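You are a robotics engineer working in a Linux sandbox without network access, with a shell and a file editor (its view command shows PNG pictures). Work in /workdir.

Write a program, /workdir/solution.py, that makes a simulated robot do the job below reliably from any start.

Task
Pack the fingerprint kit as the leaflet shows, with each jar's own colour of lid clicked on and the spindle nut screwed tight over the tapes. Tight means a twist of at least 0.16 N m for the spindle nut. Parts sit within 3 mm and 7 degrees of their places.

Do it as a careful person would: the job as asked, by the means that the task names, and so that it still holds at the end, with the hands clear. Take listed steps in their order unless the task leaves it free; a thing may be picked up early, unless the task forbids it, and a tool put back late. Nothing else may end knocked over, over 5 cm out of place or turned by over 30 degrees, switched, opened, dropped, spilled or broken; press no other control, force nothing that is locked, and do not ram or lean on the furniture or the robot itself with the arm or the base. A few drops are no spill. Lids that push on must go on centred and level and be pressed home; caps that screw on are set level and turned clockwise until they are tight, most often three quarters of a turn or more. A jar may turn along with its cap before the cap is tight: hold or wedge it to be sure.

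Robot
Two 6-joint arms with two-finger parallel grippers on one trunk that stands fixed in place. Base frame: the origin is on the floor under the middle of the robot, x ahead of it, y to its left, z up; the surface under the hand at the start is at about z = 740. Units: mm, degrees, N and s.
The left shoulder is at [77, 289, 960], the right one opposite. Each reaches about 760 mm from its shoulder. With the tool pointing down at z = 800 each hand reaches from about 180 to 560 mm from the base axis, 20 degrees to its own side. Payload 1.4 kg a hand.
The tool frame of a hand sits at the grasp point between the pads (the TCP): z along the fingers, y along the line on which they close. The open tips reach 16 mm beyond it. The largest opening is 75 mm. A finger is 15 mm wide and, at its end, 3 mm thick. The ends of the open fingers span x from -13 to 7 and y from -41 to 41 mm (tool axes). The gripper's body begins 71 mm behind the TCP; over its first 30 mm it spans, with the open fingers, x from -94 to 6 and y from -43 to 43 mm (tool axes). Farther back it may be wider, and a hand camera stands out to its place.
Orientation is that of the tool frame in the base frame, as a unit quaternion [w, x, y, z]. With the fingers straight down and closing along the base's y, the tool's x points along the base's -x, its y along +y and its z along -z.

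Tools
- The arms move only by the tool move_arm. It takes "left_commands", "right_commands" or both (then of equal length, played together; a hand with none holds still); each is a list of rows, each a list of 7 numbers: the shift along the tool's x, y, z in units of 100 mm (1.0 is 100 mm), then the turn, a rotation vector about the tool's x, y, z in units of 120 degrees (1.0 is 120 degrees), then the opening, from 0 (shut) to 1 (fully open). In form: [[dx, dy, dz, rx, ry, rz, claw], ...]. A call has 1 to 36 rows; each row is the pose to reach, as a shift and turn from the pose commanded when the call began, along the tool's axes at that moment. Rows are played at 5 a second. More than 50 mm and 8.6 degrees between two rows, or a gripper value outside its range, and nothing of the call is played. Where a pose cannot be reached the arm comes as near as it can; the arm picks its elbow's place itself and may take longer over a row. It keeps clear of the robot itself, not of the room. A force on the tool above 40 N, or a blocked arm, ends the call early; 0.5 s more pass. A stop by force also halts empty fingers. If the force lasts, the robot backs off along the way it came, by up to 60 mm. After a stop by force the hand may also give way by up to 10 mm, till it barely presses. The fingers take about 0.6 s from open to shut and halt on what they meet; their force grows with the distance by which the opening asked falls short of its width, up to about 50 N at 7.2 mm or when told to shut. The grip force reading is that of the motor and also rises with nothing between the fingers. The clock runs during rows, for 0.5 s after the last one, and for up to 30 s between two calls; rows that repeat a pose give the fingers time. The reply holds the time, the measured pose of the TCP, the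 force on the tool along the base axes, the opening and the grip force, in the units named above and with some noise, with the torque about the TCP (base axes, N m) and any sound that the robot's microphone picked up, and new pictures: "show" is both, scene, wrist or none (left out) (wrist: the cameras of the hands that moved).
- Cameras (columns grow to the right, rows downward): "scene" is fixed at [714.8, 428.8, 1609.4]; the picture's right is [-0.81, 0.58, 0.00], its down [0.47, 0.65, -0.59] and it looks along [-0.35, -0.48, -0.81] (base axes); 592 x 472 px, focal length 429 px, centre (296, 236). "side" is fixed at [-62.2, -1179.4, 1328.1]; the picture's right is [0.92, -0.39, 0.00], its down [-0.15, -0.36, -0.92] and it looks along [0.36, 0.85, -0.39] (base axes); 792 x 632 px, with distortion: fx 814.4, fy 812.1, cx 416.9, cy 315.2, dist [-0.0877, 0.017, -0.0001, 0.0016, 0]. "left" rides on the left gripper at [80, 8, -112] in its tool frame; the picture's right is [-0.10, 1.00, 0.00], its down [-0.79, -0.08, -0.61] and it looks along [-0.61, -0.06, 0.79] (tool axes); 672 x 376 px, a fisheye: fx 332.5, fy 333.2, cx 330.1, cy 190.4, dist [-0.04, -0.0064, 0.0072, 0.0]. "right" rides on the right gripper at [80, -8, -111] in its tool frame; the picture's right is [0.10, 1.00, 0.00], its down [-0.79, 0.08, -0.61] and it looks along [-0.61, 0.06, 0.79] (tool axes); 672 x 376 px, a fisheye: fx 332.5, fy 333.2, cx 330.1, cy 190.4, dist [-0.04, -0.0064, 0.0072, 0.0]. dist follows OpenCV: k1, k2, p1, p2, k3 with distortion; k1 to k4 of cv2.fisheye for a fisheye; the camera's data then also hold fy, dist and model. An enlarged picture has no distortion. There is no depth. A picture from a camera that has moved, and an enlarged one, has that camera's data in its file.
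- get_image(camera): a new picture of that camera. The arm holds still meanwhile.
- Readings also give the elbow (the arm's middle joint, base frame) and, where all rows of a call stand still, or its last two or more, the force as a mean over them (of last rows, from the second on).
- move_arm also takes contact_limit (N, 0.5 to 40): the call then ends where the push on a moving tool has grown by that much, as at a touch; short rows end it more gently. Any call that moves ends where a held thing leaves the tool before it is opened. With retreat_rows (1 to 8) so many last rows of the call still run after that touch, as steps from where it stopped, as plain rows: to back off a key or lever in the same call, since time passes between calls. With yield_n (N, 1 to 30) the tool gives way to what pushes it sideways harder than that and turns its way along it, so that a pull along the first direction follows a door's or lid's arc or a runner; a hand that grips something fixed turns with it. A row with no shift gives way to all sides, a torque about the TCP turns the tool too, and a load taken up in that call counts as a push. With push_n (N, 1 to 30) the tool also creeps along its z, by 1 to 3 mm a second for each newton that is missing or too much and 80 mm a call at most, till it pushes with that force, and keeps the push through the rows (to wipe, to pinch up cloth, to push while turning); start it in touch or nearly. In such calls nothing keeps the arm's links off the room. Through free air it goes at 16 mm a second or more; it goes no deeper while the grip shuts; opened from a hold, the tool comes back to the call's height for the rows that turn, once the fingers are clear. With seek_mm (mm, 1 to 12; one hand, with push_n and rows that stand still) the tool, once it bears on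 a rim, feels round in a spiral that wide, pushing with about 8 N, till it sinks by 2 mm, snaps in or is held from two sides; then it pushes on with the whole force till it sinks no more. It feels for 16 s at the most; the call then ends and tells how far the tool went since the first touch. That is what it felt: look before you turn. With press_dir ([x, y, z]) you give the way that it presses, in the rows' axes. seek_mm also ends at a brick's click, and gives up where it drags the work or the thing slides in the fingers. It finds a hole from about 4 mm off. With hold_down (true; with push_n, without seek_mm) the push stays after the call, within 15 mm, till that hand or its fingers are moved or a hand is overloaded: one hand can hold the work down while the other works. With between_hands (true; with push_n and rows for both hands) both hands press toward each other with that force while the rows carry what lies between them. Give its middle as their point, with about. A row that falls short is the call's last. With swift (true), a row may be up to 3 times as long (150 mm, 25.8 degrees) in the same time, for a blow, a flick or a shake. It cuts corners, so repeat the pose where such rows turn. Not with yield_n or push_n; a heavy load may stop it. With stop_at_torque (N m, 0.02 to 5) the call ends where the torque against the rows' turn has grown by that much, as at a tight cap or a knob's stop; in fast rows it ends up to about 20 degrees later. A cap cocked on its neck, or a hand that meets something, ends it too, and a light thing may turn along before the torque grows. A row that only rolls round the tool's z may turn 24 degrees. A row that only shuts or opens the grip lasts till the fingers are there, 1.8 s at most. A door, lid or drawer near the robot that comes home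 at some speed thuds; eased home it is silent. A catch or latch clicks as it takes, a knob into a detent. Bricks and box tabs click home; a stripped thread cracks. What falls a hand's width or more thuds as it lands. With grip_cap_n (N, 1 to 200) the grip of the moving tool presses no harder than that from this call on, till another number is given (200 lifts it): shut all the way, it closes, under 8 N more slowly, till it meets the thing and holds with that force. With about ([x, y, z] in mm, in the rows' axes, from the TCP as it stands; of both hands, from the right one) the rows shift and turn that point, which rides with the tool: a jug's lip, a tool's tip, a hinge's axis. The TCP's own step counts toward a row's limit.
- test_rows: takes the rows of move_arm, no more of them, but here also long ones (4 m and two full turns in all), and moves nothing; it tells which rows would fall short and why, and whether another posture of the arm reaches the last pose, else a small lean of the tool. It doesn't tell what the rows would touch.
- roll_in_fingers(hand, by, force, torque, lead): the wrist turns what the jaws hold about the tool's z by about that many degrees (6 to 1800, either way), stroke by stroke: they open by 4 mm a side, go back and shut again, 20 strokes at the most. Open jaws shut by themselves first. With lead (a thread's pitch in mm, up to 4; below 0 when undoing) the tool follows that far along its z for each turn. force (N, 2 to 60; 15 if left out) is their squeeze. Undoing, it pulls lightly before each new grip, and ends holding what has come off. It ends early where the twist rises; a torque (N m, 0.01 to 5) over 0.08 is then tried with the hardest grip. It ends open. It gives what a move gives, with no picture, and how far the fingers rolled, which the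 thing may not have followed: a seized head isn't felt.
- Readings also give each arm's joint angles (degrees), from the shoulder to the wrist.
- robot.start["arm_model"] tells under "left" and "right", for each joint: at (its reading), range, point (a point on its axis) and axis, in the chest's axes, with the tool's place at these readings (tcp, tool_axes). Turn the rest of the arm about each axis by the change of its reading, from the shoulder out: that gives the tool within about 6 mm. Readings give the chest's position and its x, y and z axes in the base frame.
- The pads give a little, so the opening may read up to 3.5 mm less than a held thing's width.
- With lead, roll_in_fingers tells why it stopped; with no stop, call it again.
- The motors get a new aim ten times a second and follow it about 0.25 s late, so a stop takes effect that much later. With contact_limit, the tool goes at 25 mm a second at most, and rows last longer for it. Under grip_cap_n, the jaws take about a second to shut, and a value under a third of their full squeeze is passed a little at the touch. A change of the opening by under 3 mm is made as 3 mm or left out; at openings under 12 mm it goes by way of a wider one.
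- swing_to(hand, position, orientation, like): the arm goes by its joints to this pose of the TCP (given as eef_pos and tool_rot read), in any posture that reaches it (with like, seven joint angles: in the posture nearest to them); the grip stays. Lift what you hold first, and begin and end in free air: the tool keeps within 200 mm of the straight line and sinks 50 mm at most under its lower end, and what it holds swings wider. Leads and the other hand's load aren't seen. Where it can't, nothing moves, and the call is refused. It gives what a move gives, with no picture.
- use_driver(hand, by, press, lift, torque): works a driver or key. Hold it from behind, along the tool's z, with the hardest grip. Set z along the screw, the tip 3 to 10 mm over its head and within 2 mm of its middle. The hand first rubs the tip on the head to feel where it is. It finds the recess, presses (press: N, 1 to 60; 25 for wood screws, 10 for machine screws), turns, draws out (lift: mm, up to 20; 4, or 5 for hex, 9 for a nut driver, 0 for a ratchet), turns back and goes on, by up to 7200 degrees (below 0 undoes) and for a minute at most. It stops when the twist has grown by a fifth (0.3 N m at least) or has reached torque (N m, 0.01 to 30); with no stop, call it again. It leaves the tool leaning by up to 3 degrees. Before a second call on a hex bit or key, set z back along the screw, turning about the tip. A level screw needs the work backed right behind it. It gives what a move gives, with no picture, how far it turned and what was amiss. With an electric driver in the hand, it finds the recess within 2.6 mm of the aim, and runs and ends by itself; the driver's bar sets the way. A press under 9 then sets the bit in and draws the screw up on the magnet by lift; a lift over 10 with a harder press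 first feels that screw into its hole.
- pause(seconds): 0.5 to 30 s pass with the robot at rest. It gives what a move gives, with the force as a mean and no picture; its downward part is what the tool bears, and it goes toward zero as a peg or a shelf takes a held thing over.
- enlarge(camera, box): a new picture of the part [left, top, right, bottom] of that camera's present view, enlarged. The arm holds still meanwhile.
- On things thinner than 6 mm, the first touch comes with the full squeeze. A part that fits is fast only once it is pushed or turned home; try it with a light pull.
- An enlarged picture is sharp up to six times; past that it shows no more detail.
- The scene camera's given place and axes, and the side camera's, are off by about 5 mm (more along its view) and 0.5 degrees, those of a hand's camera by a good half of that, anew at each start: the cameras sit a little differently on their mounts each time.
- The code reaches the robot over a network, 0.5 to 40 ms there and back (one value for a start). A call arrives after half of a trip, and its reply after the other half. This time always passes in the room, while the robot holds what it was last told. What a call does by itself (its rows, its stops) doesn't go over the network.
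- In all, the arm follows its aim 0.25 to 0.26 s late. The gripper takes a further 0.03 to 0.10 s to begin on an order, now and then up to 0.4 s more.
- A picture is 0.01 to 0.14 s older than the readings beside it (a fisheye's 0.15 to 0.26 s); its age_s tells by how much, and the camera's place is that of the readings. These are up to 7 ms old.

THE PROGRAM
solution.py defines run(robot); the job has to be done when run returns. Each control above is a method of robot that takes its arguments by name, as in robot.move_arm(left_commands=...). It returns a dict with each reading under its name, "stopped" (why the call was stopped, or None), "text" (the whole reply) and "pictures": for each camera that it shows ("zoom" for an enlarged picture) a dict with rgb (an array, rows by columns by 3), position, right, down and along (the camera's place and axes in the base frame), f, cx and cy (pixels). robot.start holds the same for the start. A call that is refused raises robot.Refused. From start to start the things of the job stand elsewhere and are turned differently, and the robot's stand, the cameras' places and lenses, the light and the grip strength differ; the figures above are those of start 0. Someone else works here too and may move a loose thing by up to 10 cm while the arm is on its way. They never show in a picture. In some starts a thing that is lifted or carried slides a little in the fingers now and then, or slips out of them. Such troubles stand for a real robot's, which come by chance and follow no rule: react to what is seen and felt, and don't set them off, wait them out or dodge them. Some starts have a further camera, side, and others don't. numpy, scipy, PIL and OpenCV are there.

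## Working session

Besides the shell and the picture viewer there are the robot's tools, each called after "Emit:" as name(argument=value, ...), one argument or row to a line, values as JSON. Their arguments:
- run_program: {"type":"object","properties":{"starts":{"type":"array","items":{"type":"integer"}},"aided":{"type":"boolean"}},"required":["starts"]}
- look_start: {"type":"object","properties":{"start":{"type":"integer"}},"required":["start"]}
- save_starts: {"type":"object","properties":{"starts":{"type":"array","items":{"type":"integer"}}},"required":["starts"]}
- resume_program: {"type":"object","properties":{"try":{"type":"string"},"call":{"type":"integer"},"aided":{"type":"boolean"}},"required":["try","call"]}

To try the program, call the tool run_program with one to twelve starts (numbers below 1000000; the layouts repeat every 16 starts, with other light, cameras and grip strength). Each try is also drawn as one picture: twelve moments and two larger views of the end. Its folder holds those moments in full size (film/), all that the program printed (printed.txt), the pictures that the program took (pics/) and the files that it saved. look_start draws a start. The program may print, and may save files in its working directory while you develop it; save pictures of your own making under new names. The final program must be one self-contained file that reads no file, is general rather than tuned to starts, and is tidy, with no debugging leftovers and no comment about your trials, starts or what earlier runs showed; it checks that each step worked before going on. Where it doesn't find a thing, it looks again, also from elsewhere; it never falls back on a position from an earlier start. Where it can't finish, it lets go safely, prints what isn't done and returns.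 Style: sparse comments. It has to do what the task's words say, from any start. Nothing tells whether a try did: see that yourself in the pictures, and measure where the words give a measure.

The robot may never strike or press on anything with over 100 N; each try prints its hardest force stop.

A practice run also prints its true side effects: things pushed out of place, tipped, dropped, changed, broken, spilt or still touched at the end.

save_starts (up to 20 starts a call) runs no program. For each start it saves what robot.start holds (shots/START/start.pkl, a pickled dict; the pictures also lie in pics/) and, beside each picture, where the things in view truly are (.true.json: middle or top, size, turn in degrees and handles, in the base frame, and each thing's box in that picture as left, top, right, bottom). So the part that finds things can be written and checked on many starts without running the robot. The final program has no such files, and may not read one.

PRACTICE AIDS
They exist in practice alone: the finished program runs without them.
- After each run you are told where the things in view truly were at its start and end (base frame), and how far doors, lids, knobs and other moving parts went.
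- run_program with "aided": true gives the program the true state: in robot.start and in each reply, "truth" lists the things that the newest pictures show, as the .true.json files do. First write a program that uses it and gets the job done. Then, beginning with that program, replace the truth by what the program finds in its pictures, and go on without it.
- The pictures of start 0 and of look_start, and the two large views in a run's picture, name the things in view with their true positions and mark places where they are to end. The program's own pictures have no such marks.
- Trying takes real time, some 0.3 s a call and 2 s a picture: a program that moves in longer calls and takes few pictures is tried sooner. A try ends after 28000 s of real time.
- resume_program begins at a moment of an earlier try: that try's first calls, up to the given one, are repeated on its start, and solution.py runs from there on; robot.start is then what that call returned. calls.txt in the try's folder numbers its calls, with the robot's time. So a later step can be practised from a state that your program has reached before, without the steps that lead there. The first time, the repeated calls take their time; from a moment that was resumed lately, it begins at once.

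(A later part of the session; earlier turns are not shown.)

```bash
cd /workdir && cat src/d_arm.py src/g_plan.py
```

```text
from c2_detect import *
#MAIN


# ---------------------------------------------------------------- the arms

FRICTION = np.array([0.04, 0.3, 0.15, 0.55, 0.4, 0.45])
STIFFNESS = np.array([5.2, 6.1, 4.5, 0.38, 0.18, 0.16])
BACKLASH = np.array([0.137, 0.055, 0.015, 0.08, 0.04, 0.04])
SAG = np.array([0, 0.035, 0.045, 0.3, 0.6, 0])
WANDER = np.array([0.05, 0.06, 0.06, 0.09, 0.09, 0.09])
FOOTING = np.array([0, 0, -3, 0, -1.0, 0])
PARKED = np.array([-35, -35, 115, 70, 90, 0], float)
OPEN = 75.0
PAD = np.array([-0.5, 0, 11])
BODY = Solids([(pose(), FURNITURE.solids[1:])])
FINGER = np.array([  # spheres: x, z, radius
    (5, 14.5, 1.5), (-0.5, 14.5, 1.5), (-6, 10, 2), (5, 8, 2), (-12, 4, 2.3), (4.5, 1, 2.5), (-4, 2, 2.5), (-19, -3, 2.8),
    (4, -7, 3.2), (-8, -8, 3), (-25, -11, 3.5), (3.5, -15, 4), (-10, -17, 4), (-33, -21, 5), (2, -24, 5.5), (-15, -27, 6),
    (-42, -31, 7), (0, -35, 8), (-20, -38, 8.5), (-55, -42, 8), (-3, -48, 11), (-25, -52, 11), (-48, -52, 10), (-68, -49, 9),
    (-86, -51, 9)])
HAND = np.vstack([grid(range(-84, 0, 20), (-33, -11, 11, 33), [-70], [11]), grid([-44], [0], (-100, -130, -160), [30]),
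                  (-85, 0, -95, 18), grid(range(0, 70, 15), [0], [-120], [9]),
                  moved(pose((85, 0, -115)) @ spin(Y, -37), grid(*[(-5.5, 5.5)] * 3, [9]))])
LIMBS = {1: grid([0], [0], range(135, 270, 65), [42]), 2: np.c_[between((0, 0, 30), (245, 0, 60), 5), np.full(5, 36)],
         3: np.array([(0, 0, 0, 38), (50, 0, -74, 38), (78, 0, -74, 34)])}


def reachable(q):
    if not np.isfinite(q).all():
        raise Failure('a pose is out of reach')
    return q


def strides(side, path):
    """How many rows each step of a path takes at full pace."""
    poses = forward(side, path)
    steps = to_twist(inverse(poses[:-1]) @ poses[1:])
    return np.maximum(norm(steps[:, :3], axis=1) / 44, norm(steps[:, 3:], axis=1) / 7.2)


def limb_spheres(side, q):
    frames = links(side, q)
    return np.concatenate([moved(frames[i], spheres) for i, spheres in LIMBS.items()], -2)


def hand_spheres(side, opening):
    x, z, radius = FINGER.T
    hand = HAND + np.outer(HAND[:, 0] >= 0, [0, 8 * side, 0, 0])
    return np.vstack([np.c_[x, sign * (opening / 2 + radius), z, radius] for sign in (1, -1)] + [hand])


class Arm:
    """Moves one arm, and learns how its true pose differs from what its motors read."""

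    def __init__(self, robot, belief, name):
        self.robot, self.belief, self.name, self.side = robot, belief, name, SIDES[name]
        self.errors = belief.add(np.r_[0.8, 0.7, 0.7, 3.5, 3, 3, 0.02 + BACKLASH / 4, 0.03 + SAG / 4])
        self.wander = belief.add(WANDER)
        self.base = belief.add([13, 7, 4, 0.3, 0.5, 0.5])
        self.mount = belief.add([3, 3, 3, 0.3, 0.3, 0.3])
        self.leads = np.array([-FRICTION, FRICTION])
        self.play, self.q, self.opening, self.load, self.heard = np.zeros(6), None, OPEN, None, ''
        self.snags = []  # tool poses near which something went wrong
        self.read(robot.start)
        self.command = forward(self.side, self.q)
        self.picture = Picture(robot.start['pictures'][name])
        self.eye = inverse(self.command) @ self.picture.nominal

    def read(self, reply, path=()):
        get = lambda key: np.array(reply[f'{self.name}_{key}'])
        q = get('joint angles')[[0, 1, 3, 4, 5, 6]]
        T, turn = forward(self.side, q), Rotation.from_quat(np.roll(get('tool_rot'), -1))
        miss = np.r_[get('eef_pos') - T[:3, 3], (turn * Rotation.from_matrix(T[:3, :3].T)).as_rotvec(degrees=True)]
        rates = jacobian(self.side, q) * np.repeat([np.pi / 180, 1], 3)[:, None]
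        q = q + np.linalg.solve(rates.T @ rates + np.eye(6), rates.T @ miss)
        if self.q is not None:
            steps = np.diff(np.vstack([self.q, *path, q]), axis=0)
            for step in steps:
                self.play = self.play_after(step)
            self.belief.fade(self.wander, np.exp(-abs(steps).sum(0) / 10 - abs(steps).sum() / 100), WANDER)
        self.q, self.width = q, float(get('gripper_width'))
        self.force, self.torque = get('force'), get('ft_torque')
        self.heard += str(reply.get('heard') or '')
        self.clock = reply['clock']  #DBG

    def play_after(self, step):
        return np.clip(self.play + step / 0.15, -1, 1)

    def offsets(self, x, q):
        """True joint angles less their readings: zero errors, play, sag, and a shift of the arm's foot that fades at full stretch."""
        *frames, tool = links(self.side, q)
        reach = np.hypot(*np.moveaxis(np.array(frames + [tool])[..., :2, 3] - shoulder(self.side)[:2], -1, 0))
        hand = (reach[4] + reach[6]) / 2
        weight = np.stack([0 * hand, 11 * reach[2] + 9 * reach[3] + 13 * hand - 33 * reach[1],
                           9 * (reach[3] - reach[2]) + 13 * (hand - reach[2]), 12 * (hand - reach[3]),
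                           700 * np.cos(np.radians(q[..., 4])), 0 * hand], -1) / 1000
        zero, play, sag = np.split(x[..., self.errors], 3, -1)
        nudge = pose(shoulder(self.side)) @ from_twist(0.01 * (FOOTING + x[..., self.base])) @ pose(-shoulder(self.side))
        shift = 100 * (backward(self.side, nudge @ tool) - q)
        shift *= 8.6 / np.maximum(abs(shift).max(-1, keepdims=True), 8.6)
        return zero + (play - BACKLASH) * self.play_after(q - self.q) + (sag + SAG) * weight + shift + x[..., self.wander]

    def locate(self, x, q=None):
        q = self.q if q is None else q
        return forward(self.side, q + self.offsets(x, q))

    def camera(self, x, picture):
        return self.locate(x) @ self.eye @ from_twist(x[..., self.mount])

    @property
    def pose(self):
        return self.locate(self.belief.mean)

    def solids(self, whole=True):
        """What hides things from a camera; the hand's own sees only the fingers."""
        groups = [(self.pose, finger_shape(self.width).solids)]
        if whole:
            limbs = limb_spheres(self.side, backward(self.side, self.pose))
            spheres = np.vstack([limbs, moved(self.pose, hand_spheres(self.side, 0)[-17:])])
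            groups.append((pose(), np.c_[spheres[:, [0, 1, 2, 3, 3, 3]], np.ones(len(spheres))]))
        return groups

    def solve(self, T):
        """The readings at which the tool truly has these poses."""
        q = true = backward(self.side, T)
        for _ in range(7):
            q = true - self.offsets(self.belief.mean, q)
        return q

    def leeway(self, q):
        """Room to the joint limits and to the robot's body; the robot enforces both on its readings."""
        spheres = moved(forward(self.side, q), hand_spheres(self.side, 90))
        spheres[..., -8:, 3] += 13  # the camera
        return np.minimum(slack(q), (BODY.distance(spheres[..., :3], 60) - spheres[..., 3]).min(-1) - 4)

    def send(self, path, opening=None, hold=0, **options):
        """Plays one row for each set of joint angles; returns why the arm stopped short, if it did."""
        self.opening = self.opening if opening is None else float(np.clip(opening, 0, OPEN))
        path = reachable(np.vstack([self.aim, path] + [path[-1]] * hold))
        path = np.vstack([np.linspace(a, b, int(rows / 1.11) + 2)[1:] for a, b, rows in zip(path, path[1:], strides(self.side, path))])
        for part in np.array_split(path, (len(path) + 35) // 36):
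            poses = forward(self.side, part)
            rows = np.c_[to_twist(inverse(self.command) @ poses) / np.repeat([100, 120], 3), np.full(len(part), self.opening / OPEN)]
            reply = self.robot.move_arm(**{f'{self.name}_commands': rows.tolist()}, **options)
            extra = {k: v for k, v in reply.items() if v and not k.startswith(('left', 'right', 'chest', 'clock', 'pictures', 'text', 'truth'))}; lines = [l for l in reply['text'].split('\n') if not l.startswith(('left_', 'right_', 'chest', 'clock')) and 'joints allow' not in l]  #DBG
            if extra or lines: log('    REPLY', extra, lines)  #DBG
            if reply['stopped'] or 'out of reach' in reply['text']:
                self.read(reply)
                self.command = forward(self.side, self.q)
                return reply['stopped'] or 'out of reach'
            self.read(reply, part[:-hold - 3])
            self.command = poses[-1]
        return ''

    @property
    def aim(self):
        return backward(self.side, self.command)

    def sync(self):
        """Gives the last command anew, since a stop of either arm shifts the commands of both."""
        position, turn = self.command[:3, 3], np.roll(Rotation.from_matrix(self.command[:3, :3]).as_quat(), 1)
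        with suppress(self.robot.Refused):
            self.read(self.robot.swing_to(hand=self.name, position=position.tolist(), orientation=turn.tolist(),
                                          like=np.insert(self.aim, 2, 0).tolist()))
            return  #DBG
        log('    SYNC REFUSED')  #DBG

    def follow(self, *legs, speeds=(1.0,), **options):
        """Runs through legs of joint angles, easing in and out, and leading each joint by its friction at the end."""
        rows = self.aim[None]
        for leg, speed in zip(legs, speeds):
            path = reachable(np.vstack([rows[-1], leg]))
            path = np.vstack([np.linspace(a, b, 8, endpoint=False) for a, b in zip(path, path[1:])] + [path[-1]])
            clock = np.r_[0, np.cumsum(strides(self.side, path) / speed + 1e-6)]
            moments = easing(int(clock[-1]) + 3) * clock[-1]
            rows = np.vstack([rows, np.array([np.interp(moments, clock, joint) for joint in path.T]).T])
        rows[-1] += self.lead(rows[-1] - rows[-3])
        return self.send(rows[1:], **options)

    def slide(self, T, point=np.zeros(3), step=12, hold=2, **options):
        """A straight move that brings a point of the tool to its place; wrist joints that are nearly right stay put."""
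        start, goal = self.pose, reachable(self.solve(T))
        still = abs(goal - self.q) < [0, 0, 0, 0, 0.6, 0.6]
        near = self.locate(self.belief.mean, np.where(still, self.q, goal))
        way = to_twist(inverse(start) @ pose(locus(T, point) - locus(near, point)) @ near)
        count = int(max(norm(way[:3]), 5 * norm(way[3:])) / step) + 3
        path = self.solve(start @ from_twist(np.outer(easing(count), way)))
        self.goal = np.where(still, self.q, path[-1])
        return self.send(path + np.where(still, self.aim - path[-1], self.lead(path[-1] - self.q)), hold=hold, **options)

    def lead(self, change):
        share = np.clip(change / 0.06, -1, 1)
        return self.leads.mean(0) + share * (self.leads[1] - self.leads[0]) / 2

    def lower(self, T, point=np.zeros(3), tolerance=np.inf):
        """Comes down to a pose in free air, anew if it lands too far aside, and learns how far the joints trail."""
        for attempt in range(5):
            if attempt:
                self.slide(raised(T, 8), point, hold=0)
                self.sync()
            start = self.q
            if self.slide(T, point):
                raise Failure('the arm was stopped on its way down')
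            miss = locus(self.pose, point) - locus(T, point)
            for j in np.flatnonzero((abs(self.goal - start) > 0.4) & (miss[2] < 1.8)):
                self.leads[int(self.goal[j] > start[j]), j] += 0.25 * np.clip(self.goal[j] - self.q[j], -0.6, 0.6)
            log('    lower', miss, 'dq', self.goal - start, 'err', self.goal - self.q)  #DBG
            if norm(miss * [1, 1, 0.4]) < tolerance + 0.2 * attempt:
                return
        if norm(miss) > 4:
            raise Failure('the hand does not get to its place')

    def bear(self, force=np.zeros(3), torque=np.zeros(3), point=np.zeros(3), rows=1, **options):
        """Aims each joint beyond its reading by as much as gives this force and torque at a point of the tool."""
        rates = jacobian(self.side, backward(self.side, self.pose))
        effort = rates.T @ np.r_[force / 1000, torque + np.cross(self.pose[:3, :3] @ point, force) / 1000]
        return self.send(np.linspace(self.aim, self.q + effort / STIFFNESS, rows + 1)[1:], **options)

    def rise(self, height):
        """Goes straight up, as far as the arm reaches."""
        poses = raised(self.pose, np.arange(height, 0, -5))
        usable = self.leeway(self.solve(poses)) > min(0, self.leeway(self.q)) - 1
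        if usable.any():
            self.slide(poses[usable.argmax()])

    def creep(self, rows, force, **options):
        """Goes down by up to 3 mm a row, or till it bears on something. Rows that stand still don't scatter the aim."""
        self.send(self.aim[None], hold=rows - 1, push_n=force, press_dir=(-self.command[2, :3]).tolist(), **options)
        self.command = forward(self.side, self.q)

    def twist(self, poses, torque):
        """Turns through the poses; returns whether the torque ended that early."""
        path = self.solve(poses)
        return 'torque' in self.send(path + self.lead(path[-1] - path[-2]), hold=1, stop_at_torque=torque)

    def squeeze(self, force):
        self.send(self.aim[None], 0, hold=2, grip_cap_n=force)

    def open(self, opening):
        self.send(self.aim[None], opening, hold=2)
from f_survey import *
#MAIN


# ---------------------------------------------------------------- planning

PITCHES = np.r_[-30:30:5, 30:61:1.25]
SPARE = 12
Plan = namedtuple('Plan', 'cost arm grip grasp site')


def grasps(grip):
    """Tool poses in a part's frame, by pitch and heading."""
    headings = np.arange(0, 360, 12.0) if grip.heading is None else grip.heading + np.array([0.0, 180])
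    turns = tool_pose(np.zeros(3), headings, PITCHES[:, None]) @ pose(-PAD)
    tips = moved(turns, np.insert(FINGER[:2], 1, 0, axis=1))
    return raised(turns, grip.tips - (tips[..., 2] - tips[..., 3]).min(-1))


def hover_height(part, grip):
    return 2 * part.middle[2] - grip.tips + 30


def heading_of(T):
    return np.degrees(np.arctan2(-T[0, 1], T[1, 1]))


def arc(side, start, end):
    """Tool poses that swing about the shoulder and keep what is held upright."""
    ends, leans = [], []
    for T in (start, end):
        x, y, _ = T[:3, 3] - shoulder(side)
        swing = np.degrees(np.arctan2(y, x))
        ends.append([swing, np.hypot(x, y), T[2, 3], swing + wrap(heading_of(T) - swing)])
        leans.append(spin(Z, -heading_of(T)) @ pose(turn=T[:3, :3]))
    share = np.linspace(0, 1, 16)
    swing, radius, height, heading = np.linspace(*ends, len(share)).T
    position = shoulder(side) * [1, 1, 0] + np.c_[radius * np.cos(np.radians(swing)), radius * np.sin(np.radians(swing)), height]
    return pose(position) @ spin(Z, heading) @ leans[0] @ from_twist(np.outer(share, to_twist(inverse(leans[0]) @ leans[1])))


class Planner(Surveyor):
    venture = None  # the arm that travelled last, and its goal

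    def obstacles(self, arm, *left_out):
        other = next(other for other in self.arms if other is not arm)
        hand = moved(forward(other.side, PARKED), hand_spheres(other.side, OPEN))
        low, high = hand[:, :3].min(0) - 20, hand[:, :3].max(0) + 20
        groups = [(pose(), FURNITURE.solids), (pose(), Shape().solid((low + high) / 2, (high - low) / 2).solids)]
        return groups + [(thing.pose, thing.shape.solids) for thing in self.things(*left_out)]

    def gaps(self, arm, poses, spheres, obstacles):
        """How far the spheres that ride on the tool, and those of the limbs, are from the obstacles."""
        spheres = np.concatenate([moved(poses, spheres), limb_spheres(arm.side, backward(arm.side, poses))], -2)
        return obstacles.distance(spheres[..., :3], 80) - spheres[..., 3], norm(spheres[..., :3] - poses[..., None, :3, 3], axis=-1)

    def rate(self, arm, poses, opening, lift, groups, margin=0):
        """The cost of lowering the hand to each of these poses; infinite where it can't be done."""
        flat = poses.reshape(-1, 4, 4)
        q, above, cost = arm.solve(flat), arm.solve(raised(flat, lift)), np.full(len(flat), np.inf)
        leeway = np.minimum(arm.leeway(q) - 0.5, arm.leeway(above))
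        usable, heights = leeway > 0, np.r_[np.linspace(0, lift, 4), lift + 25, lift + 50]
        q, elbow, stack = q[usable], np.minimum(q, above)[usable, 2], raised(flat[usable][:, None], heights)
        if usable.any():
            gaps, far = self.gaps(arm, stack, hand_spheres(arm.side, opening), Solids(groups))
            room = (gaps / (1.5 + 0.05 * far)).min(1)
            strain = (np.maximum(60 - elbow, 0) / 14) ** 2 + (np.maximum(11 - slack(q), 0) / 3) ** 2 + ((q[:, 4] - 90) / 25) ** 2
            strain += (q[:, 5] / 120) ** 2 + (lean_of(flat[usable] @ DOWN) / 30) ** 2 + 10 * np.maximum(margin - leeway[usable], 0)
            for T in arm.snags:
                strain += 8 * np.exp(-((to_twist(inverse(T) @ flat[usable]) / np.repeat([120, 25], 3)) ** 2).sum(1))
            cost[usable] = np.where(room.min(1) > -0.15, strain + 3 * np.maximum(2.5 - room.min(1), 0) ** 2 + np.maximum(2.5 - room, 0).mean(1) * 10, np.inf)
        return cost.reshape(poses.shape[:-2])

    def rate_grasps(self, part, T, lift, second_grip=4):
        """For each arm and grip, the costs of taking or leaving the part at this pose, by pitch and heading."""
        costs = {}
        for arm in self.arms:
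            for grip in part.kind.grips:
                palm = moved(grasps(grip), HAND)
                fits = (Solids([(pose(), part.shape.solids)]).distance(palm[..., :3]) - palm[..., 3]).min(-1) > 3
                in_view = arm.picture.holds(arm.picture.project(apply(inverse(grasps(grip) @ arm.eye), -10 * Z[None])[..., 0, :]))
                height = max(lift, hover_height(part, grip))
                cost = self.rate(arm, T @ grasps(grip), grip.width + SPARE, height, self.obstacles(arm, part), margin=2.5)
                costs[arm, grip] = np.where(fits, cost + second_grip * part.kind.grips.index(grip) + 3 * ~in_view, np.inf)
        return costs

    def plan(self, part):
        """The best way to take a part to its seat, or else to a free site from which it can be taken there."""
        def join(first, second, extra=0, site=None):
            totals = {key: first[key] + second[key].min(1, keepdims=True) + extra for key in first}
            arm, grip = key = min(totals, key=lambda key: totals[key].min())
            return Plan(totals[key].min(), arm, grip, grasps(grip).reshape(-1, 4, 4)[totals[key].argmin()], site)

        source = self.rate_grasps(part, part.pose, 0)
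        seat = self.rate_grasps(part, self.caddy.pose @ part.seat, part.kind.entry + 25, 20 if part.kind is NUTS else 6)
        best = join(source, seat)
        log('direct', best.cost)  #DBG
        if best.cost > 20 and not part.is_slim:
            for site in self.free_sites(part):
                relay = self.rate_grasps(part, site, 0)
                best = min(best, join(source, relay, join(relay, seat).cost + 8, site), key=lambda plan: plan.cost)
        if not np.isfinite(best.cost):
            raise Failure('no grip reaches it')
        log('plan', part.name, best.cost, best.arm.name, best.grip, 'pitch', np.degrees(np.arcsin(-best.grasp[2, 0])), 'heading', heading_of(part.pose @ best.grasp), 'site', None if best.site is None else best.site[:2, 3], 'q', best.arm.solve(part.pose @ best.grasp))  #DBG
        return best

    def plan_strokes(self, nut):
        """The grasp from which the hand turns the nut farthest with ease, and that angle."""
        options = []
        for (arm, grip), costs in self.rate_grasps(nut, nut.pose, 0).items():
            for count in range(1, 17):
                costs = np.maximum(costs, np.roll(costs, 1, axis=1))
                grasp = grasps(grip).reshape(-1, 4, 4)[costs.argmin()]
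                options.append((Plan(costs.min() + 200 / count, arm, grip, grasp, None), 12.0 * count))
        plan, sweep = min(options, key=lambda option: option[0].cost)
        log('strokes', plan.cost, plan.arm.name, 'pitch', np.degrees(np.arcsin(-plan.grasp[2, 0])), 'heading', heading_of(nut.pose @ plan.grasp), sweep)  #DBG
        if not np.isfinite(plan.cost):
            raise Failure('no grip can turn it')
        return plan, sweep

    def free_sites(self, part):
        solids = Solids([(pose(), FURNITURE.solids[1:])] + [(thing.pose, thing.shape.solids) for thing in self.things(part)])
        room = solids.distance(self.tabletop + 20 * Z, 100)
        reach = np.max([norm(self.tabletop[:, :2] - shoulder(side)[:2], axis=1) for side in (1, -1)], 0)
        merit, sites = np.where(room > 50, room - np.maximum(reach, 450) / 3, -np.inf), []
        while len(sites) < 8 and np.isfinite(merit).any():
            sites.append(self.tabletop[merit.argmax()])
            merit[norm(self.tabletop - sites[-1], axis=1) < 70] = -np.inf
        return pose(np.reshape(sites, (-1, 3)))

    def travel(self, arm, goal, opening=None):
        """Takes the tool up, across and down to a pose, clear of everything."""
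        arm.sync()
        start, load, self.venture = arm.pose, arm.load, (arm, goal)
        spheres = hand_spheres(arm.side, max(arm.width, opening or 0))
        if load:
            spheres = np.vstack([spheres, moved(load.local(self.belief.mean), load.shape.spheres)])
        obstacles, options = Solids(self.obstacles(arm, load)), []
        lowest, tilts = min(start[2, 3], goal[2, 3]), [0] if load and load.kind is JARS else [0, 20]
        for tilt, height, radius in grid(tilts, np.arange(lowest, 1120, 25), (800, 540, 440, 360, 280)):
            tops = []
            for T in (start, goal):
                out = (T[:3, 3] - shoulder(arm.side)) * [1, 1, 0]
                tops.append(pose(max(height - T[2, 3], 0) * Z - unit(out) * max(norm(out) - radius, 0)) @ T @ spin(-Y, tilt))
            legs = [arc(arm.side, a, b) for a, b in zip([start, *tops], [*tops, goal])]
            paths = [arm.solve(leg[1:]) for leg in legs]
            if arm.leeway(np.vstack(paths)).min() > min(0, arm.leeway(arm.q)) - 1:
                gaps = self.gaps(arm, np.array(legs), spheres, obstacles)[0]
                wanted = np.minimum(20, np.array([gaps[0, 0], np.full(gaps.shape[-1], 99), gaps[2, -1]])[:, None] - 2)
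                least = np.minimum(wanted, 0.3 * wanted) - 1
                room = ((gaps - least) / (wanted - least)).min()
                speeds = np.clip(gaps.min((1, 2)) / 30, 0.45, 0.8 if load else 1)
                steps = [(path, speed) for path, speed, leg in zip(paths, speeds, legs) if norm(leg[0] - leg[-1]) > 0.01]
                options += [(min(room, 1) - height / 1500, steps)] * int(room >= 0)
                if room >= 0: options[-1] += (tilt, height, radius, room, speeds)  #DBG
                if room >= 1:
                    break
        if not options:
            self.dump(arm.name, goal, opening)  #DBG
            raise Failure('the way there is blocked')
        paths, speeds = zip(*max(options, key=lambda option: option[0])[1])
        log('  travel', arm.name, goal[:3, 3], 'via', *max(options, key=lambda option: option[0])[2:])  #DBG
        if arm.follow(*paths, speeds=speeds, opening=opening, hold=2):
            raise Failure('the arm was stopped on its way')

    def park(self, arm):
        if self.leaflet.known and arm.pose[2, 3] < 925:
            self.travel(arm, arm.locate(self.belief.mean, PARKED))
        super().park(arm)
```

```bash
cd /workdir && cat src/e_world.py src/f_survey.py
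```

```text
from d_arm import *
#MAIN


# ---------------------------------------------------------------- the kit

Grip = namedtuple('Grip', 'width tips heading')  # height of the fingertips over the foot; heading None: any
Kind = namedtuple('Kind', 'shape patch foot entry squeeze grips')  # foot: its height at the start; entry: the way into its seat
DEPTH = 22
JARS = Kind(JAR, ((20.5, 20.5), 0, 44), 0, DEPTH, 35, [Grip(42, 25, None)])
LIDS = Kind(LID, ((22.4, 22.4), 0, 15), 0, 10, 50, [Grip(44.8, 2.5, None)])
CARDS = Kind(CARD, ((8, 28), 14, 66, False), 8, DEPTH, 18, [Grip(56, 44, 0), Grip(16, 42, 90)])
INKS = CARDS._replace(shape=INK)
TAPES = Kind(TAPE, ((27, 27), 0, 24), 0, 50, 25, [Grip(54, 5, None)])
NUTS = Kind(NUT, ((18, 18), 0, 18), 0, 12, 50, [Grip(36, 4, None), Grip(36, 9, None)])
TORCHES = Kind(TORCH, ((12.5, 12.5), 0, 84), 0, DEPTH, 35, [Grip(28.8, 64, None)])
LOUPES = Kind(LOUPE, ((19, 19), 0, 40), 0, DEPTH, 30, [Grip(35, 29, None)])
BRUSHES = Kind(BRUSH, ((6, 6), 20, 82), 6, DEPTH, 22, [Grip(24, 112, None)])
WANDS = Kind(WAND, ((8, 8), 82, 102), 6, DEPTH, 35, [Grip(15.8, 80, None)])
KIT = [  # in the leaflet's order: name, kind, colour, place of the foot on the caddy, what it rests on
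    ('black jar', JARS, BLACK, (-125, -40, -DEPTH), None),
    ('white jar', JARS, WHITE, (-60, -40, -DEPTH), None),
    ('red jar', JARS, RED, (5, -40, -DEPTH), None),
    ('black lid', LIDS, BLACK, (-125, -40, 36 - DEPTH), 'black jar'),
    ('white lid', LIDS, WHITE, (-60, -40, 36 - DEPTH), 'white jar'),
    ('red lid', LIDS, RED, (5, -40, 36 - DEPTH), 'red jar'),
    ('white cards', CARDS, WHITE, (66, -40, -DEPTH), None),
    ('black cards', CARDS, BLACK, (104, -40, -DEPTH), None),
    ('ink box', INKS, BLUE, (142, -40, -DEPTH), None),
    ('lower tape', TAPES, YELLOW, (125, 40, 0), None),
    ('upper tape', TAPES._replace(entry=26), YELLOW, (125, 40, 24), 'lower tape'),
    ('spindle nut', NUTS, BLACK, (125, 40, 50), 'upper tape'),
    ('torch', TORCHES, PURPLE, (-5, 42, -DEPTH), None),
    ('loupe', LOUPES, BRASS, (53, 42, -DEPTH), None),
    ('outer brush', BRUSHES, ORANGE, (-140, 42, -DEPTH), None),
    ('inner brush', BRUSHES, ORANGE, (-98, 42, -DEPTH), None),
    ('wand', WANDS, BLACK, (-56, 42, -DEPTH), None)]


class Thing:
    def __init__(self, belief, name, shape, patch=None):
        self.belief, self.name, self.shape, self.patch = belief, name, shape, patch
        self.block = belief.add(np.ones(6))
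        self.base = self.pivot = self.parent = None

    def put(self, T, sigma, parent=None):
        """The uncertainty is about the thing's foot in the parent's axes or, in a hand, about the pads in upright axes."""
        local = T if parent is None else inverse(parent.pose) @ T
        up = local[:3, 2]
        self.pivot = pose(PAD, np.c_[np.cross(Y, up), Y, up]) if isinstance(parent, Arm) else pose(local[:3, 3])
        self.base, self.parent = inverse(self.pivot) @ local, parent
        self.belief.fade(self.block, 0, sigma)

    def local(self, x):
        return self.pivot @ from_twist(x[..., self.block]) @ self.base

    def locate(self, x):
        return self.local(x) if self.parent is None else self.parent.locate(x) @ self.local(x)

    @property
    def pose(self):
        return self.locate(self.belief.mean)

    @property
    def known(self):
        return self.base is not None


class Part(Thing):
    def __init__(self, belief, name, kind, colour, seat, support):
        super().__init__(belief, name, kind.shape, Patch(colour, *kind.patch))
        self.kind, self.seat, self.support = kind, pose(seat), support
        self.is_round, self.is_slim, self.done = kind.grips[0].heading is None, kind in (BRUSHES, WANDS), False
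        self.middle = kind.shape.solids[:, [2, 5]].sum(1).max() / 2 * Z
        self.origin, self.last, self.denied = None, None, []

    def lose(self):
        self.last, self.base = self.pose[:3, 3], None

    def deny(self, reason):
        self.lose()
        self.denied.append(self.last)
        raise Failure(reason)

    def stand(self, T, spread):
        lean = 1.0 if self.kind.foot else 0.05
        self.put(T, [spread, spread, 0.1 + lean / 3, lean, lean, 0.01 if self.is_round else spread])


class FixedCamera:
    def __init__(self, belief, name, picture):
        self.name, self.picture = name, picture
        self.block = belief.add([7, 7, 7, 0.5, 0.5, 0.5])

    def camera(self, x, picture):
        place = picture.nominal[:3, 3]
        return pose(place) @ from_twist(x[..., self.block]) @ pose(-place) @ picture.nominal


class World:
    """What is known of the things on the table, kept up to date from the cameras."""

    def __init__(self, robot):
        self.robot, self.belief = robot, Belief()
        self.arms = [Arm(robot, self.belief, name) for name in SIDES]
        pictures = robot.start['pictures']
        self.cameras = [FixedCamera(self.belief, name, Picture(pictures[name])) for name in ('scene', 'side') if name in pictures]
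        self.caddy = Thing(self.belief, 'caddy', CADDY, Patch(GREEN, (170, 80), TABLE - DECK, 0, False))
        self.leaflet = Thing(self.belief, 'leaflet', LEAFLET, Patch(GREEN, (1, 73), 11, 80, False))
        self.racks = [Thing(self.belief, 'brush rack', BRUSH_RACK), Thing(self.belief, 'card rack', CARD_RACK)]
        self.parts = {row[0]: Part(self.belief, *row) for row in KIT}

    def things(self, *left_out):
        things = [self.caddy, *self.parts.values(), *self.racks, self.leaflet]
        return [thing for thing in things if thing.known and thing not in left_out]

    def robot_solids(self, source):
        return [(pose(2 * (X + Z)), FURNITURE.solids[1:])] + [group for arm in self.arms for group in arm.solids(whole=arm is not source)]

    def view(self, source, picture):
        return View(picture, source.camera(self.belief.mean, picture), Solids(self.robot_solids(source)))

    def fit(self, source, picture, thing, blinds):
        relative = lambda x: inverse(source.camera(x, picture)) @ thing.locate(x)
        to_camera = inverse(source.camera(self.belief.mean, picture))
        # The line where a part enters the caddy looks like its foot, so the deck hides a little more than it does.
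        groups = blinds + [(raised(other.pose, 2.5 * (other is self.caddy)), other.shape.cores) for other in self.things(thing)]
        fit = Fit(picture, thing.shape, *self.belief.predict(relative), Solids([(to_camera @ T, rows) for T, rows in groups]))
        fit.source = source
        share, count = (0.55, 60) if thing is self.caddy else (0.36 if isinstance(source, Arm) else 0.6, 20)
        agrees = fit.share > share + 0.03 * fit.surprise and fit.surprise < 9
        fit.good, fit.amiss = agrees and fit.count >= count, not agrees and fit.size >= count
        fit.plain = fit.good and fit.share > 0.5
        log('     ', source.name, thing.name, 'ok' if fit.good else 'NO', 'share', fit.share, 'n', fit.count, 'of', fit.size, 'sur', fit.surprise, to_twist(inverse(fit.guess) @ fit.pose)) if fit.count and not getattr(self, 'quiet', 0) else 0  #DBG
        return fit, relative

    def weigh(self, shots, thing, doubts=()):
        """Fits a thing to pictures and learns from them. A doubt is a way in which it may have shifted, with a cost."""
        belief, options = self.belief, []
        before, blinds = (belief.mean, belief.cov), [self.robot_solids(source) for source, _ in shots]
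        for block, cost, shift, sigma in [(thing.block, 0, 0, np.zeros(6)), *doubts]:
            if options and cost + max(option[0] for option in options) >= 24 * sum(fit.size >= 12 for fit in options[0][1]):
                continue
            belief.mean, belief.cov = (value.copy() for value in before)
            belief.mean[block] += shift
            belief.loosen(block, sigma)
            fits = []
            self.quiet = bool(options)  #DBG
            for shot, solids in zip(shots, blinds):
                fit, relative = self.fit(*shot, thing, solids)
                fit.shifted = bool(options)
                fits.append(fit)
                if fit.good:
                    belief.update(relative, fit.pose, fit.information, fit.pull)
            if not options or any(fit.good for fit in fits):
                merit = sum(map(Fit.merit, fits, options[0][1] if options else fits))
                options.append((merit - cost, fits, (belief.mean, belief.cov)))
        self.quiet = False  #DBG
        _, fits, (belief.mean, belief.cov) = max(options, key=lambda option: option[0])
        if fits[0].shifted: log('    DOUBT', thing.name, '+'.join(f.source.name for f in fits), 'share', np.array([f.share for f in options[0][1]]), np.array([f.share for f in fits]), 'merit', options[0][0], _, to_twist(inverse(options[0][1][0].guess) @ fits[0].pose))  #DBG
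        for fit in fits: self.draw(fit.picture, fit)  #DBG
        return fits

    def observe(self, source, picture, things):
        for thing in things:
            self.weigh([(source, picture)], thing)
        if not getattr(self, 'hush', 0): self.save(source, picture)  #DBG

    def draw(self, picture, fit):  #DBG
        if not hasattr(picture, 'drawn'): picture.drawn = cv2.resize((255 * (picture.rgb[:, :, ::-1] / 255) ** 0.7).astype(np.uint8), None, fx=1.5, fy=1.5, interpolation=cv2.INTER_CUBIC)  #DBG
        if fit.count:  #DBG
            for (u, v), hit in zip(picture.project(apply(fit.pose, fit.rows[:, 0])) * 1.5 + 0.25, fit.hits): cv2.circle(picture.drawn, (int(u * 4), int(v * 4)), 3, ((0, 255, 0) if fit.good else (255, 255, 0)) if hit else (0, 0, 255), -1, cv2.LINE_AA, 2)  #DBG
    def dump(self, *args, name=None):  #DBG
        file = name or 'd%03d.pkl' % self.shots  #DBG
        robots = [self.robot] + [a.robot for a in self.arms]; self.robot = self.arms[0].robot = self.arms[1].robot = None  #DBG
        def state(o): return {k: v for k, v in vars(o).items() if isinstance(v, (np.ndarray, float, bool, int, type(None)))}  #DBG
        things = [self.caddy, *self.parts.values(), *self.racks, self.leaflet]  #DBG
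        name = lambda o: o and o.name  #DBG
        pickle.dump(dict(args=args, belief=state(self.belief), world=state(self), arms=[(state(a), name(a.load)) for a in self.arms], things=[(state(t), name(t.parent)) for t in things]), open(file, 'wb'))  #DBG
        self.robot, self.arms[0].robot, self.arms[1].robot = robots  #DBG
    def restore(self, file):  #DBG
        d = pickle.load(open(file, 'rb')); things = [self.caddy, *self.parts.values(), *self.racks, self.leaflet]; by = {o.name: o for o in things + self.arms}  #DBG
        vars(self.belief).update(d['belief']); vars(self).update({k: v for k, v in d['world'].items() if k != 'robot'})  #DBG
        for a, (st, load) in zip(self.arms, d['arms']): st.pop('robot', 0); vars(a).update(st); a.load = by.get(load)  #DBG
        for t, (st, parent) in zip(things, d['things']): vars(t).update(st); t.parent = by.get(parent)  #DBG
        return d['args']  #DBG
    def save(self, source, picture):  #DBG
        self.shots = getattr(self, 'shots', 0) + 1  #DBG
        log('   shot', self.shots, 't', max(float(a.clock) for a in self.arms))  #DBG
        if hasattr(picture, 'drawn'): cv2.imwrite('s%03d.jpg' % self.shots, picture.drawn, [cv2.IMWRITE_JPEG_QUALITY, 85])  #DBG

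    def snap(self, source):
        reply = self.robot.get_image(camera=source.name); self.truth = np.array(reply.get('truth') or [], object); return Picture(reply['pictures'][source.name])  #DBG
        return Picture(self.robot.get_image(camera=source.name)['pictures'][source.name])

    def zoom(self, source, point, size):
        """An enlarged picture, so many mm wide, around a point; None if the camera doesn't show it."""
        place = source.camera(self.belief.mean, source.picture)
        local = apply(inverse(place), point[None])
        centre = source.picture.project(local)[0]
        if local[0, 2] < 20 or not source.picture.holds(centre):
            return None
        half = np.minimum(max(size * source.picture.focal[0] / norm(local), source.picture.size[0] / 6), source.picture.size) / 2
        centre = np.clip(centre, half, source.picture.size - half)
        box = [int(value) for value in (*(centre - half), *(centre + half))]
        return Picture(self.robot.enlarge(camera=source.name, box=box)['pictures']['zoom'])

    def examine(self, part, doubts, arm=None, thorough=False):
        """Measures a part with a hand's camera and, unless that plainly shows it unmoved, with the fixed ones too.

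        Returns the fits of the part and those of the caddy."""
        doubts, shots, decks = [(part.block, *doubt) for doubt in doubts], [], []
        neighbours = [thing for thing in self.things(part, self.caddy, self.leaflet) if norm((thing.pose - part.pose)[:2, 3]) < 130]
        for source in [arm] * bool(arm) + self.cameras:
            picture = self.snap(arm) if source is arm else self.zoom(source, locus(part.pose, 25 * Z), 220)
            if picture:
                shots.append((source, picture))
                decks += self.weigh(shots[-1:], self.caddy, [(arm.wander, 4, 0, 5 * WANDER)] if source is arm else ())
                self.hush = True  #DBG
                self.observe(source, picture, neighbours)
                self.hush = False  #DBG
            if source is arm and part.parent is arm: self.dump(source.name, part.name, picture.nominal, name='h%03d.pkl' % (self.shots + 1))  #DBG
            if source is arm and not thorough:
                before = self.belief.mean, self.belief.cov
                fits = self.weigh(shots, part, doubts)
                if fits[0].plain and not fits[0].shifted:
                    self.save(*shots[0])  #DBG
                    return fits, decks
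                self.belief.mean, self.belief.cov = before
        fits = self.weigh(shots, part, doubts); [self.save(*shot) for shot in shots]; return fits, decks  #DBG
        return self.weigh(shots, part, doubts), decks

    def confirm(self, part, doubts, arm=None):
        """Measures a part anew; false if edges and colour speak against its being there."""
        fits = [fit for fit in self.examine(part, doubts, arm)[0] if fit.size >= 20]
        if not fits or any(fit.plain for fit in fits):
            return True
        colour = part.patch.match([self.view(fit.source, fit.picture) for fit in fits], part.pose[None])[0]
        log('  colour', colour, 'share', [round(float(fit.share), 2) for fit in fits], [fit.size for fit in fits])  #DBG
        return max(fit.share + 0.1 * fit.good for fit in fits) + max(colour, 0) / 2 > 0.55

    def check_mount(self, arm, picture):
        relative = lambda x: inverse(arm.camera(x, picture)) @ arm.locate(x)
        fit = Fit(picture, finger_shape(arm.width), *self.belief.predict(relative), Solids([]))
        if fit.share > 0.6: pickle.dump(dict(arm=arm.name, q=arm.q, play=arm.play, thing='fingers', pose=fit.pose, info=fit.information, pull=fit.pull, nominal=picture.nominal, t=float(arm.clock)), open('fits.pkl', 'ab'))  #DBG
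        if fit.share > 0.6:
            self.belief.update(relative, fit.pose, 0.3 * fit.information, 0.3 * fit.pull)
from e_world import *
#MAIN


# ---------------------------------------------------------------- the survey

LOOKOUTS = [((250, 330, 965), 0, 0), ((290, 130, 965), -20, 0), ((330, 30, 940), -45, 30), ((370, 90, 935), -110, -15),
            ((430, 170, 945), 60, 0), ((480, 320, 945), 0, 8), ((420, 450, 945), -75, 0), ((280, 480, 965), 10, 0)]
WHOLE = (WORK_LOW, WORK_HIGH)


def around(point, radius):
    return np.maximum(point[:2] - radius, WORK_LOW), np.minimum(point[:2] + radius, WORK_HIGH)


class Surveyor(World):
    surveys = 0

    def park(self, arm):
        if abs(arm.q - PARKED).max() > 5:
            arm.sync()
            arm.follow([PARKED], hold=1)

    def tour(self, arm):
        arm.sync()
        for position, heading, pitch in LOOKOUTS:
            q = arm.solve(tool_pose(np.multiply(position, [1, arm.side, 1]), heading * arm.side + (0, 20, -20)[self.surveys % 3], pitch))
            if np.isfinite(q).all():
                arm.follow([np.clip(q, JOINT_LOW, JOINT_HIGH)], hold=2, opening=OPEN)
                yield self.snap(arm)
        self.park(arm)

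    def fixed_shots(self):
        shots = [(camera, self.snap(camera)) for camera in self.cameras]
        shots += [(camera, self.zoom(camera, np.array([450, 280 * side, 760]), 700)) for camera in self.cameras for side in (1, -1)]
        return [(camera, picture) for camera, picture in shots if picture]

    def find_caddy(self, shots):
        views = [self.view(*shot) for shot in shots]
        guesses = self.caddy.patch.search(views, pose(DECK * Z), range(0, 180, 12), *WHOLE, Solids([]))
        best, before = (0, None), self.caddy.pose if self.caddy.known else None
        for T in [T @ spin(Z, flip) for _, T in guesses for flip in (0, 180)]:
            for source, picture in shots:
                self.caddy.put(T, [14, 14, 0.2, 0.01, 0.01, 5])
                fit, relative = self.fit(source, picture, self.caddy, self.robot_solids(source))
                if fit.good and fit.count * fit.share ** 2 > best[0]:
                    best = fit.count * fit.share ** 2, T, fit, relative
        self.caddy.base = None
        if best[0] > 120:
            _, T, fit, relative = best
            self.caddy.put(T, [100, 100, 0.2, 0.01, 0.01, 30])
            self.belief.update(relative, fit.pose, fit.information, fit.pull)
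        elif before is not None:
            self.caddy.put(before, [3, 3, 0.2, 0.01, 0.01, 1])
        log('caddy', best[0], self.caddy.known and self.caddy.pose[:3, 3], before is not None and before[:3, 3])  #DBG
        return best[0] > 120

    def check_caddy(self, shots):
        fits = (self.weigh([shot], self.caddy, [(self.caddy.block, 4, 0, [6, 6, 0, 0, 0, 3])])[0] for shot in shots)
        return self.caddy.known and any(fit.good and fit.share > 0.75 for fit in fits) or self.find_caddy(shots)

    def survey(self):
        """Looks the table over with all cameras, which also calibrates them, and finds what isn't known yet."""
        for arm in self.arms:
            self.park(arm)
        shots = self.fixed_shots()
        found = self.check_caddy(shots)
        for arm in self.arms:
            found = found or any(self.check_caddy([(arm, picture)]) for picture in self.tour(arm))
            self.park(arm)
        if not found:
            raise Failure('the caddy is not to be seen')
        views = []
        for source, picture in shots:
            self.observe(source, picture, [self.caddy])
            views.append(self.view(source, picture))
        for arm in self.arms:
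            for picture in self.tour(arm):
                self.check_mount(arm, picture)
                self.observe(arm, picture, self.things(self.leaflet))
                views.append(self.view(arm, picture))
        self.surveys += 1
        self.find_all(views, shots)
        for source, picture in shots:
            self.observe(source, picture, self.things())

    def taken(self):
        groups = [(thing.pose, thing.shape.solids) for thing in self.things(*self.racks)]
        if self.leaflet.known:
            groups.append((self.leaflet.pose, Shape().solid((150, 101, 100), (165, 225, 200)).solids))
        return Solids(groups)

    def find_all(self, views, shots):
        if not self.leaflet.known:
            rest = pose((TABLE + 3) * Z) @ spin(Y, 30)
            score, T = self.leaflet.patch.search(views, rest, range(-30, 31, 10), (500, -400), (900, 250), self.taken())[0]
            log('leaflet', score, T[:3, 3], yaw_of(T))  #DBG
            self.leaflet.put(T, [6, 6, 1, 0.3, 1, 5])
            for source, picture in shots:
                self.observe(source, picture, [self.leaflet])
            log('leaflet', self.leaflet.pose[:3, 3], yaw_of(self.leaflet.pose))  #DBG
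        for view in views:
            view.cover(Solids([(self.leaflet.pose, LEAFLET.solids[:1] + [0, 0, 0, 3, 8, 5, 0])]))
        spots = grid(range(220, 700, 30), range(-450, 451, 30), [TABLE])
        names, weights = np.moveaxis([view.colours(spots[:, None] + 45 * circle(8)) for view in views], 1, 0)
        self.tabletop = spots[((weights * (names <= GLARE)).sum(0) > 0.5 * weights.sum(0)).all(1)]
        loose = [part for part in self.parts.values() if not part.done]
        gone = [part for part in loose if not part.known or part.patch.match(views, part.pose[None])[0] < 0.15]
        log('gone', [part.name for part in gone])  #DBG
        for part in loose:
            doubles = not part.kind.foot and any(part.patch.colour == other.patch.colour for other in gone)
            if part.known and (part in gone or doubles):
                part.lose()
        self.find(views, {part: around(part.last, 140) for part in loose if not part.known and part.last is not None}, 0.3)
        self.find(views, {part: WHOLE for part in loose if not part.known and part.kind not in (WANDS, CARDS)})
        for rack, kinds in zip(self.racks, ((BRUSHES, WANDS), (CARDS, INKS))):
            self.find_row(views, rack, [part for part in loose if part.kind in kinds], gone)

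    def find_row(self, views, rack, members, gone):
        """Seeks the faint members of a rack beside the plain ones; the row shows how the rack and its cards are turned."""
        feet = [part.pose[:3, 3] for part in members if part.known]
        self.find(views, {part: around(np.mean(feet, 0), 130) if feet else WHOLE for part in members if not part.known})
        row = [part for part in members if part.known and part.origin is None]
        if len(row) == 3 and any(part in gone for part in row):
            feet = np.array([part.pose[:2, 3] for part in row])
            along = np.linalg.svd(feet - feet.mean(0))[2][0]
            rack.put(pose([*feet.mean(0), TABLE]) @ spin(Z, np.degrees(np.arctan2(*along[::-1]))), [3, 3, 0.1, 0.05, 0.05, 3])
        for part in row:
            if part in gone and rack.known:
                part.stand(pose(part.pose[:3, 3], rack.pose[:3, :3]), 3)

    def find(self, views, regions, least=0.22):
        """Seeks each part in its region. Things of one colour match each other's places too, so these are shared out jointly."""
        parts, taken, matches = list(regions), self.taken(), []
        for i, part in enumerate(parts):
            yaws = [0] if part.is_round else range(0, 180, 20)
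            for score, T in part.patch.search(views, pose((TABLE + part.kind.foot) * Z), yaws, *regions[part], taken):
                score -= 0.1 * sum(norm(T[:2, 3] - spot[:2]) < 15 for spot in part.denied)
                if score > least and all(norm(T[:2, 3] - other.pose[:2, 3]) > 30 for other in self.parts.values() if other.known):
                    matches.append((score, i, T))
        spots, table, poses = [], np.zeros((len(parts), len(matches))), {}
        for score, i, T in sorted(matches, key=lambda match: -match[0]):
            j = next((j for j, spot in enumerate(spots) if norm(T[:2, 3] - spot) < 30), len(spots))
            spots += [T[:2, 3]] * (j == len(spots))
            table[i, j], poses[i, j] = max((table[i, j], poses.get((i, j))), (score ** 2, T), key=lambda entry: entry[0])
        for i, j in zip(*linear_sum_assignment(table, maximize=True)):
            if table[i, j]:
                parts[i].stand(poses[i, j], 3)
                log('found', parts[i].name, table[i, j] ** 0.5, poses[i, j][:2, 3], yaw_of(poses[i, j]), 'next', np.sort(np.delete(table[i], j))[-2:] ** 0.5)  #DBG
```

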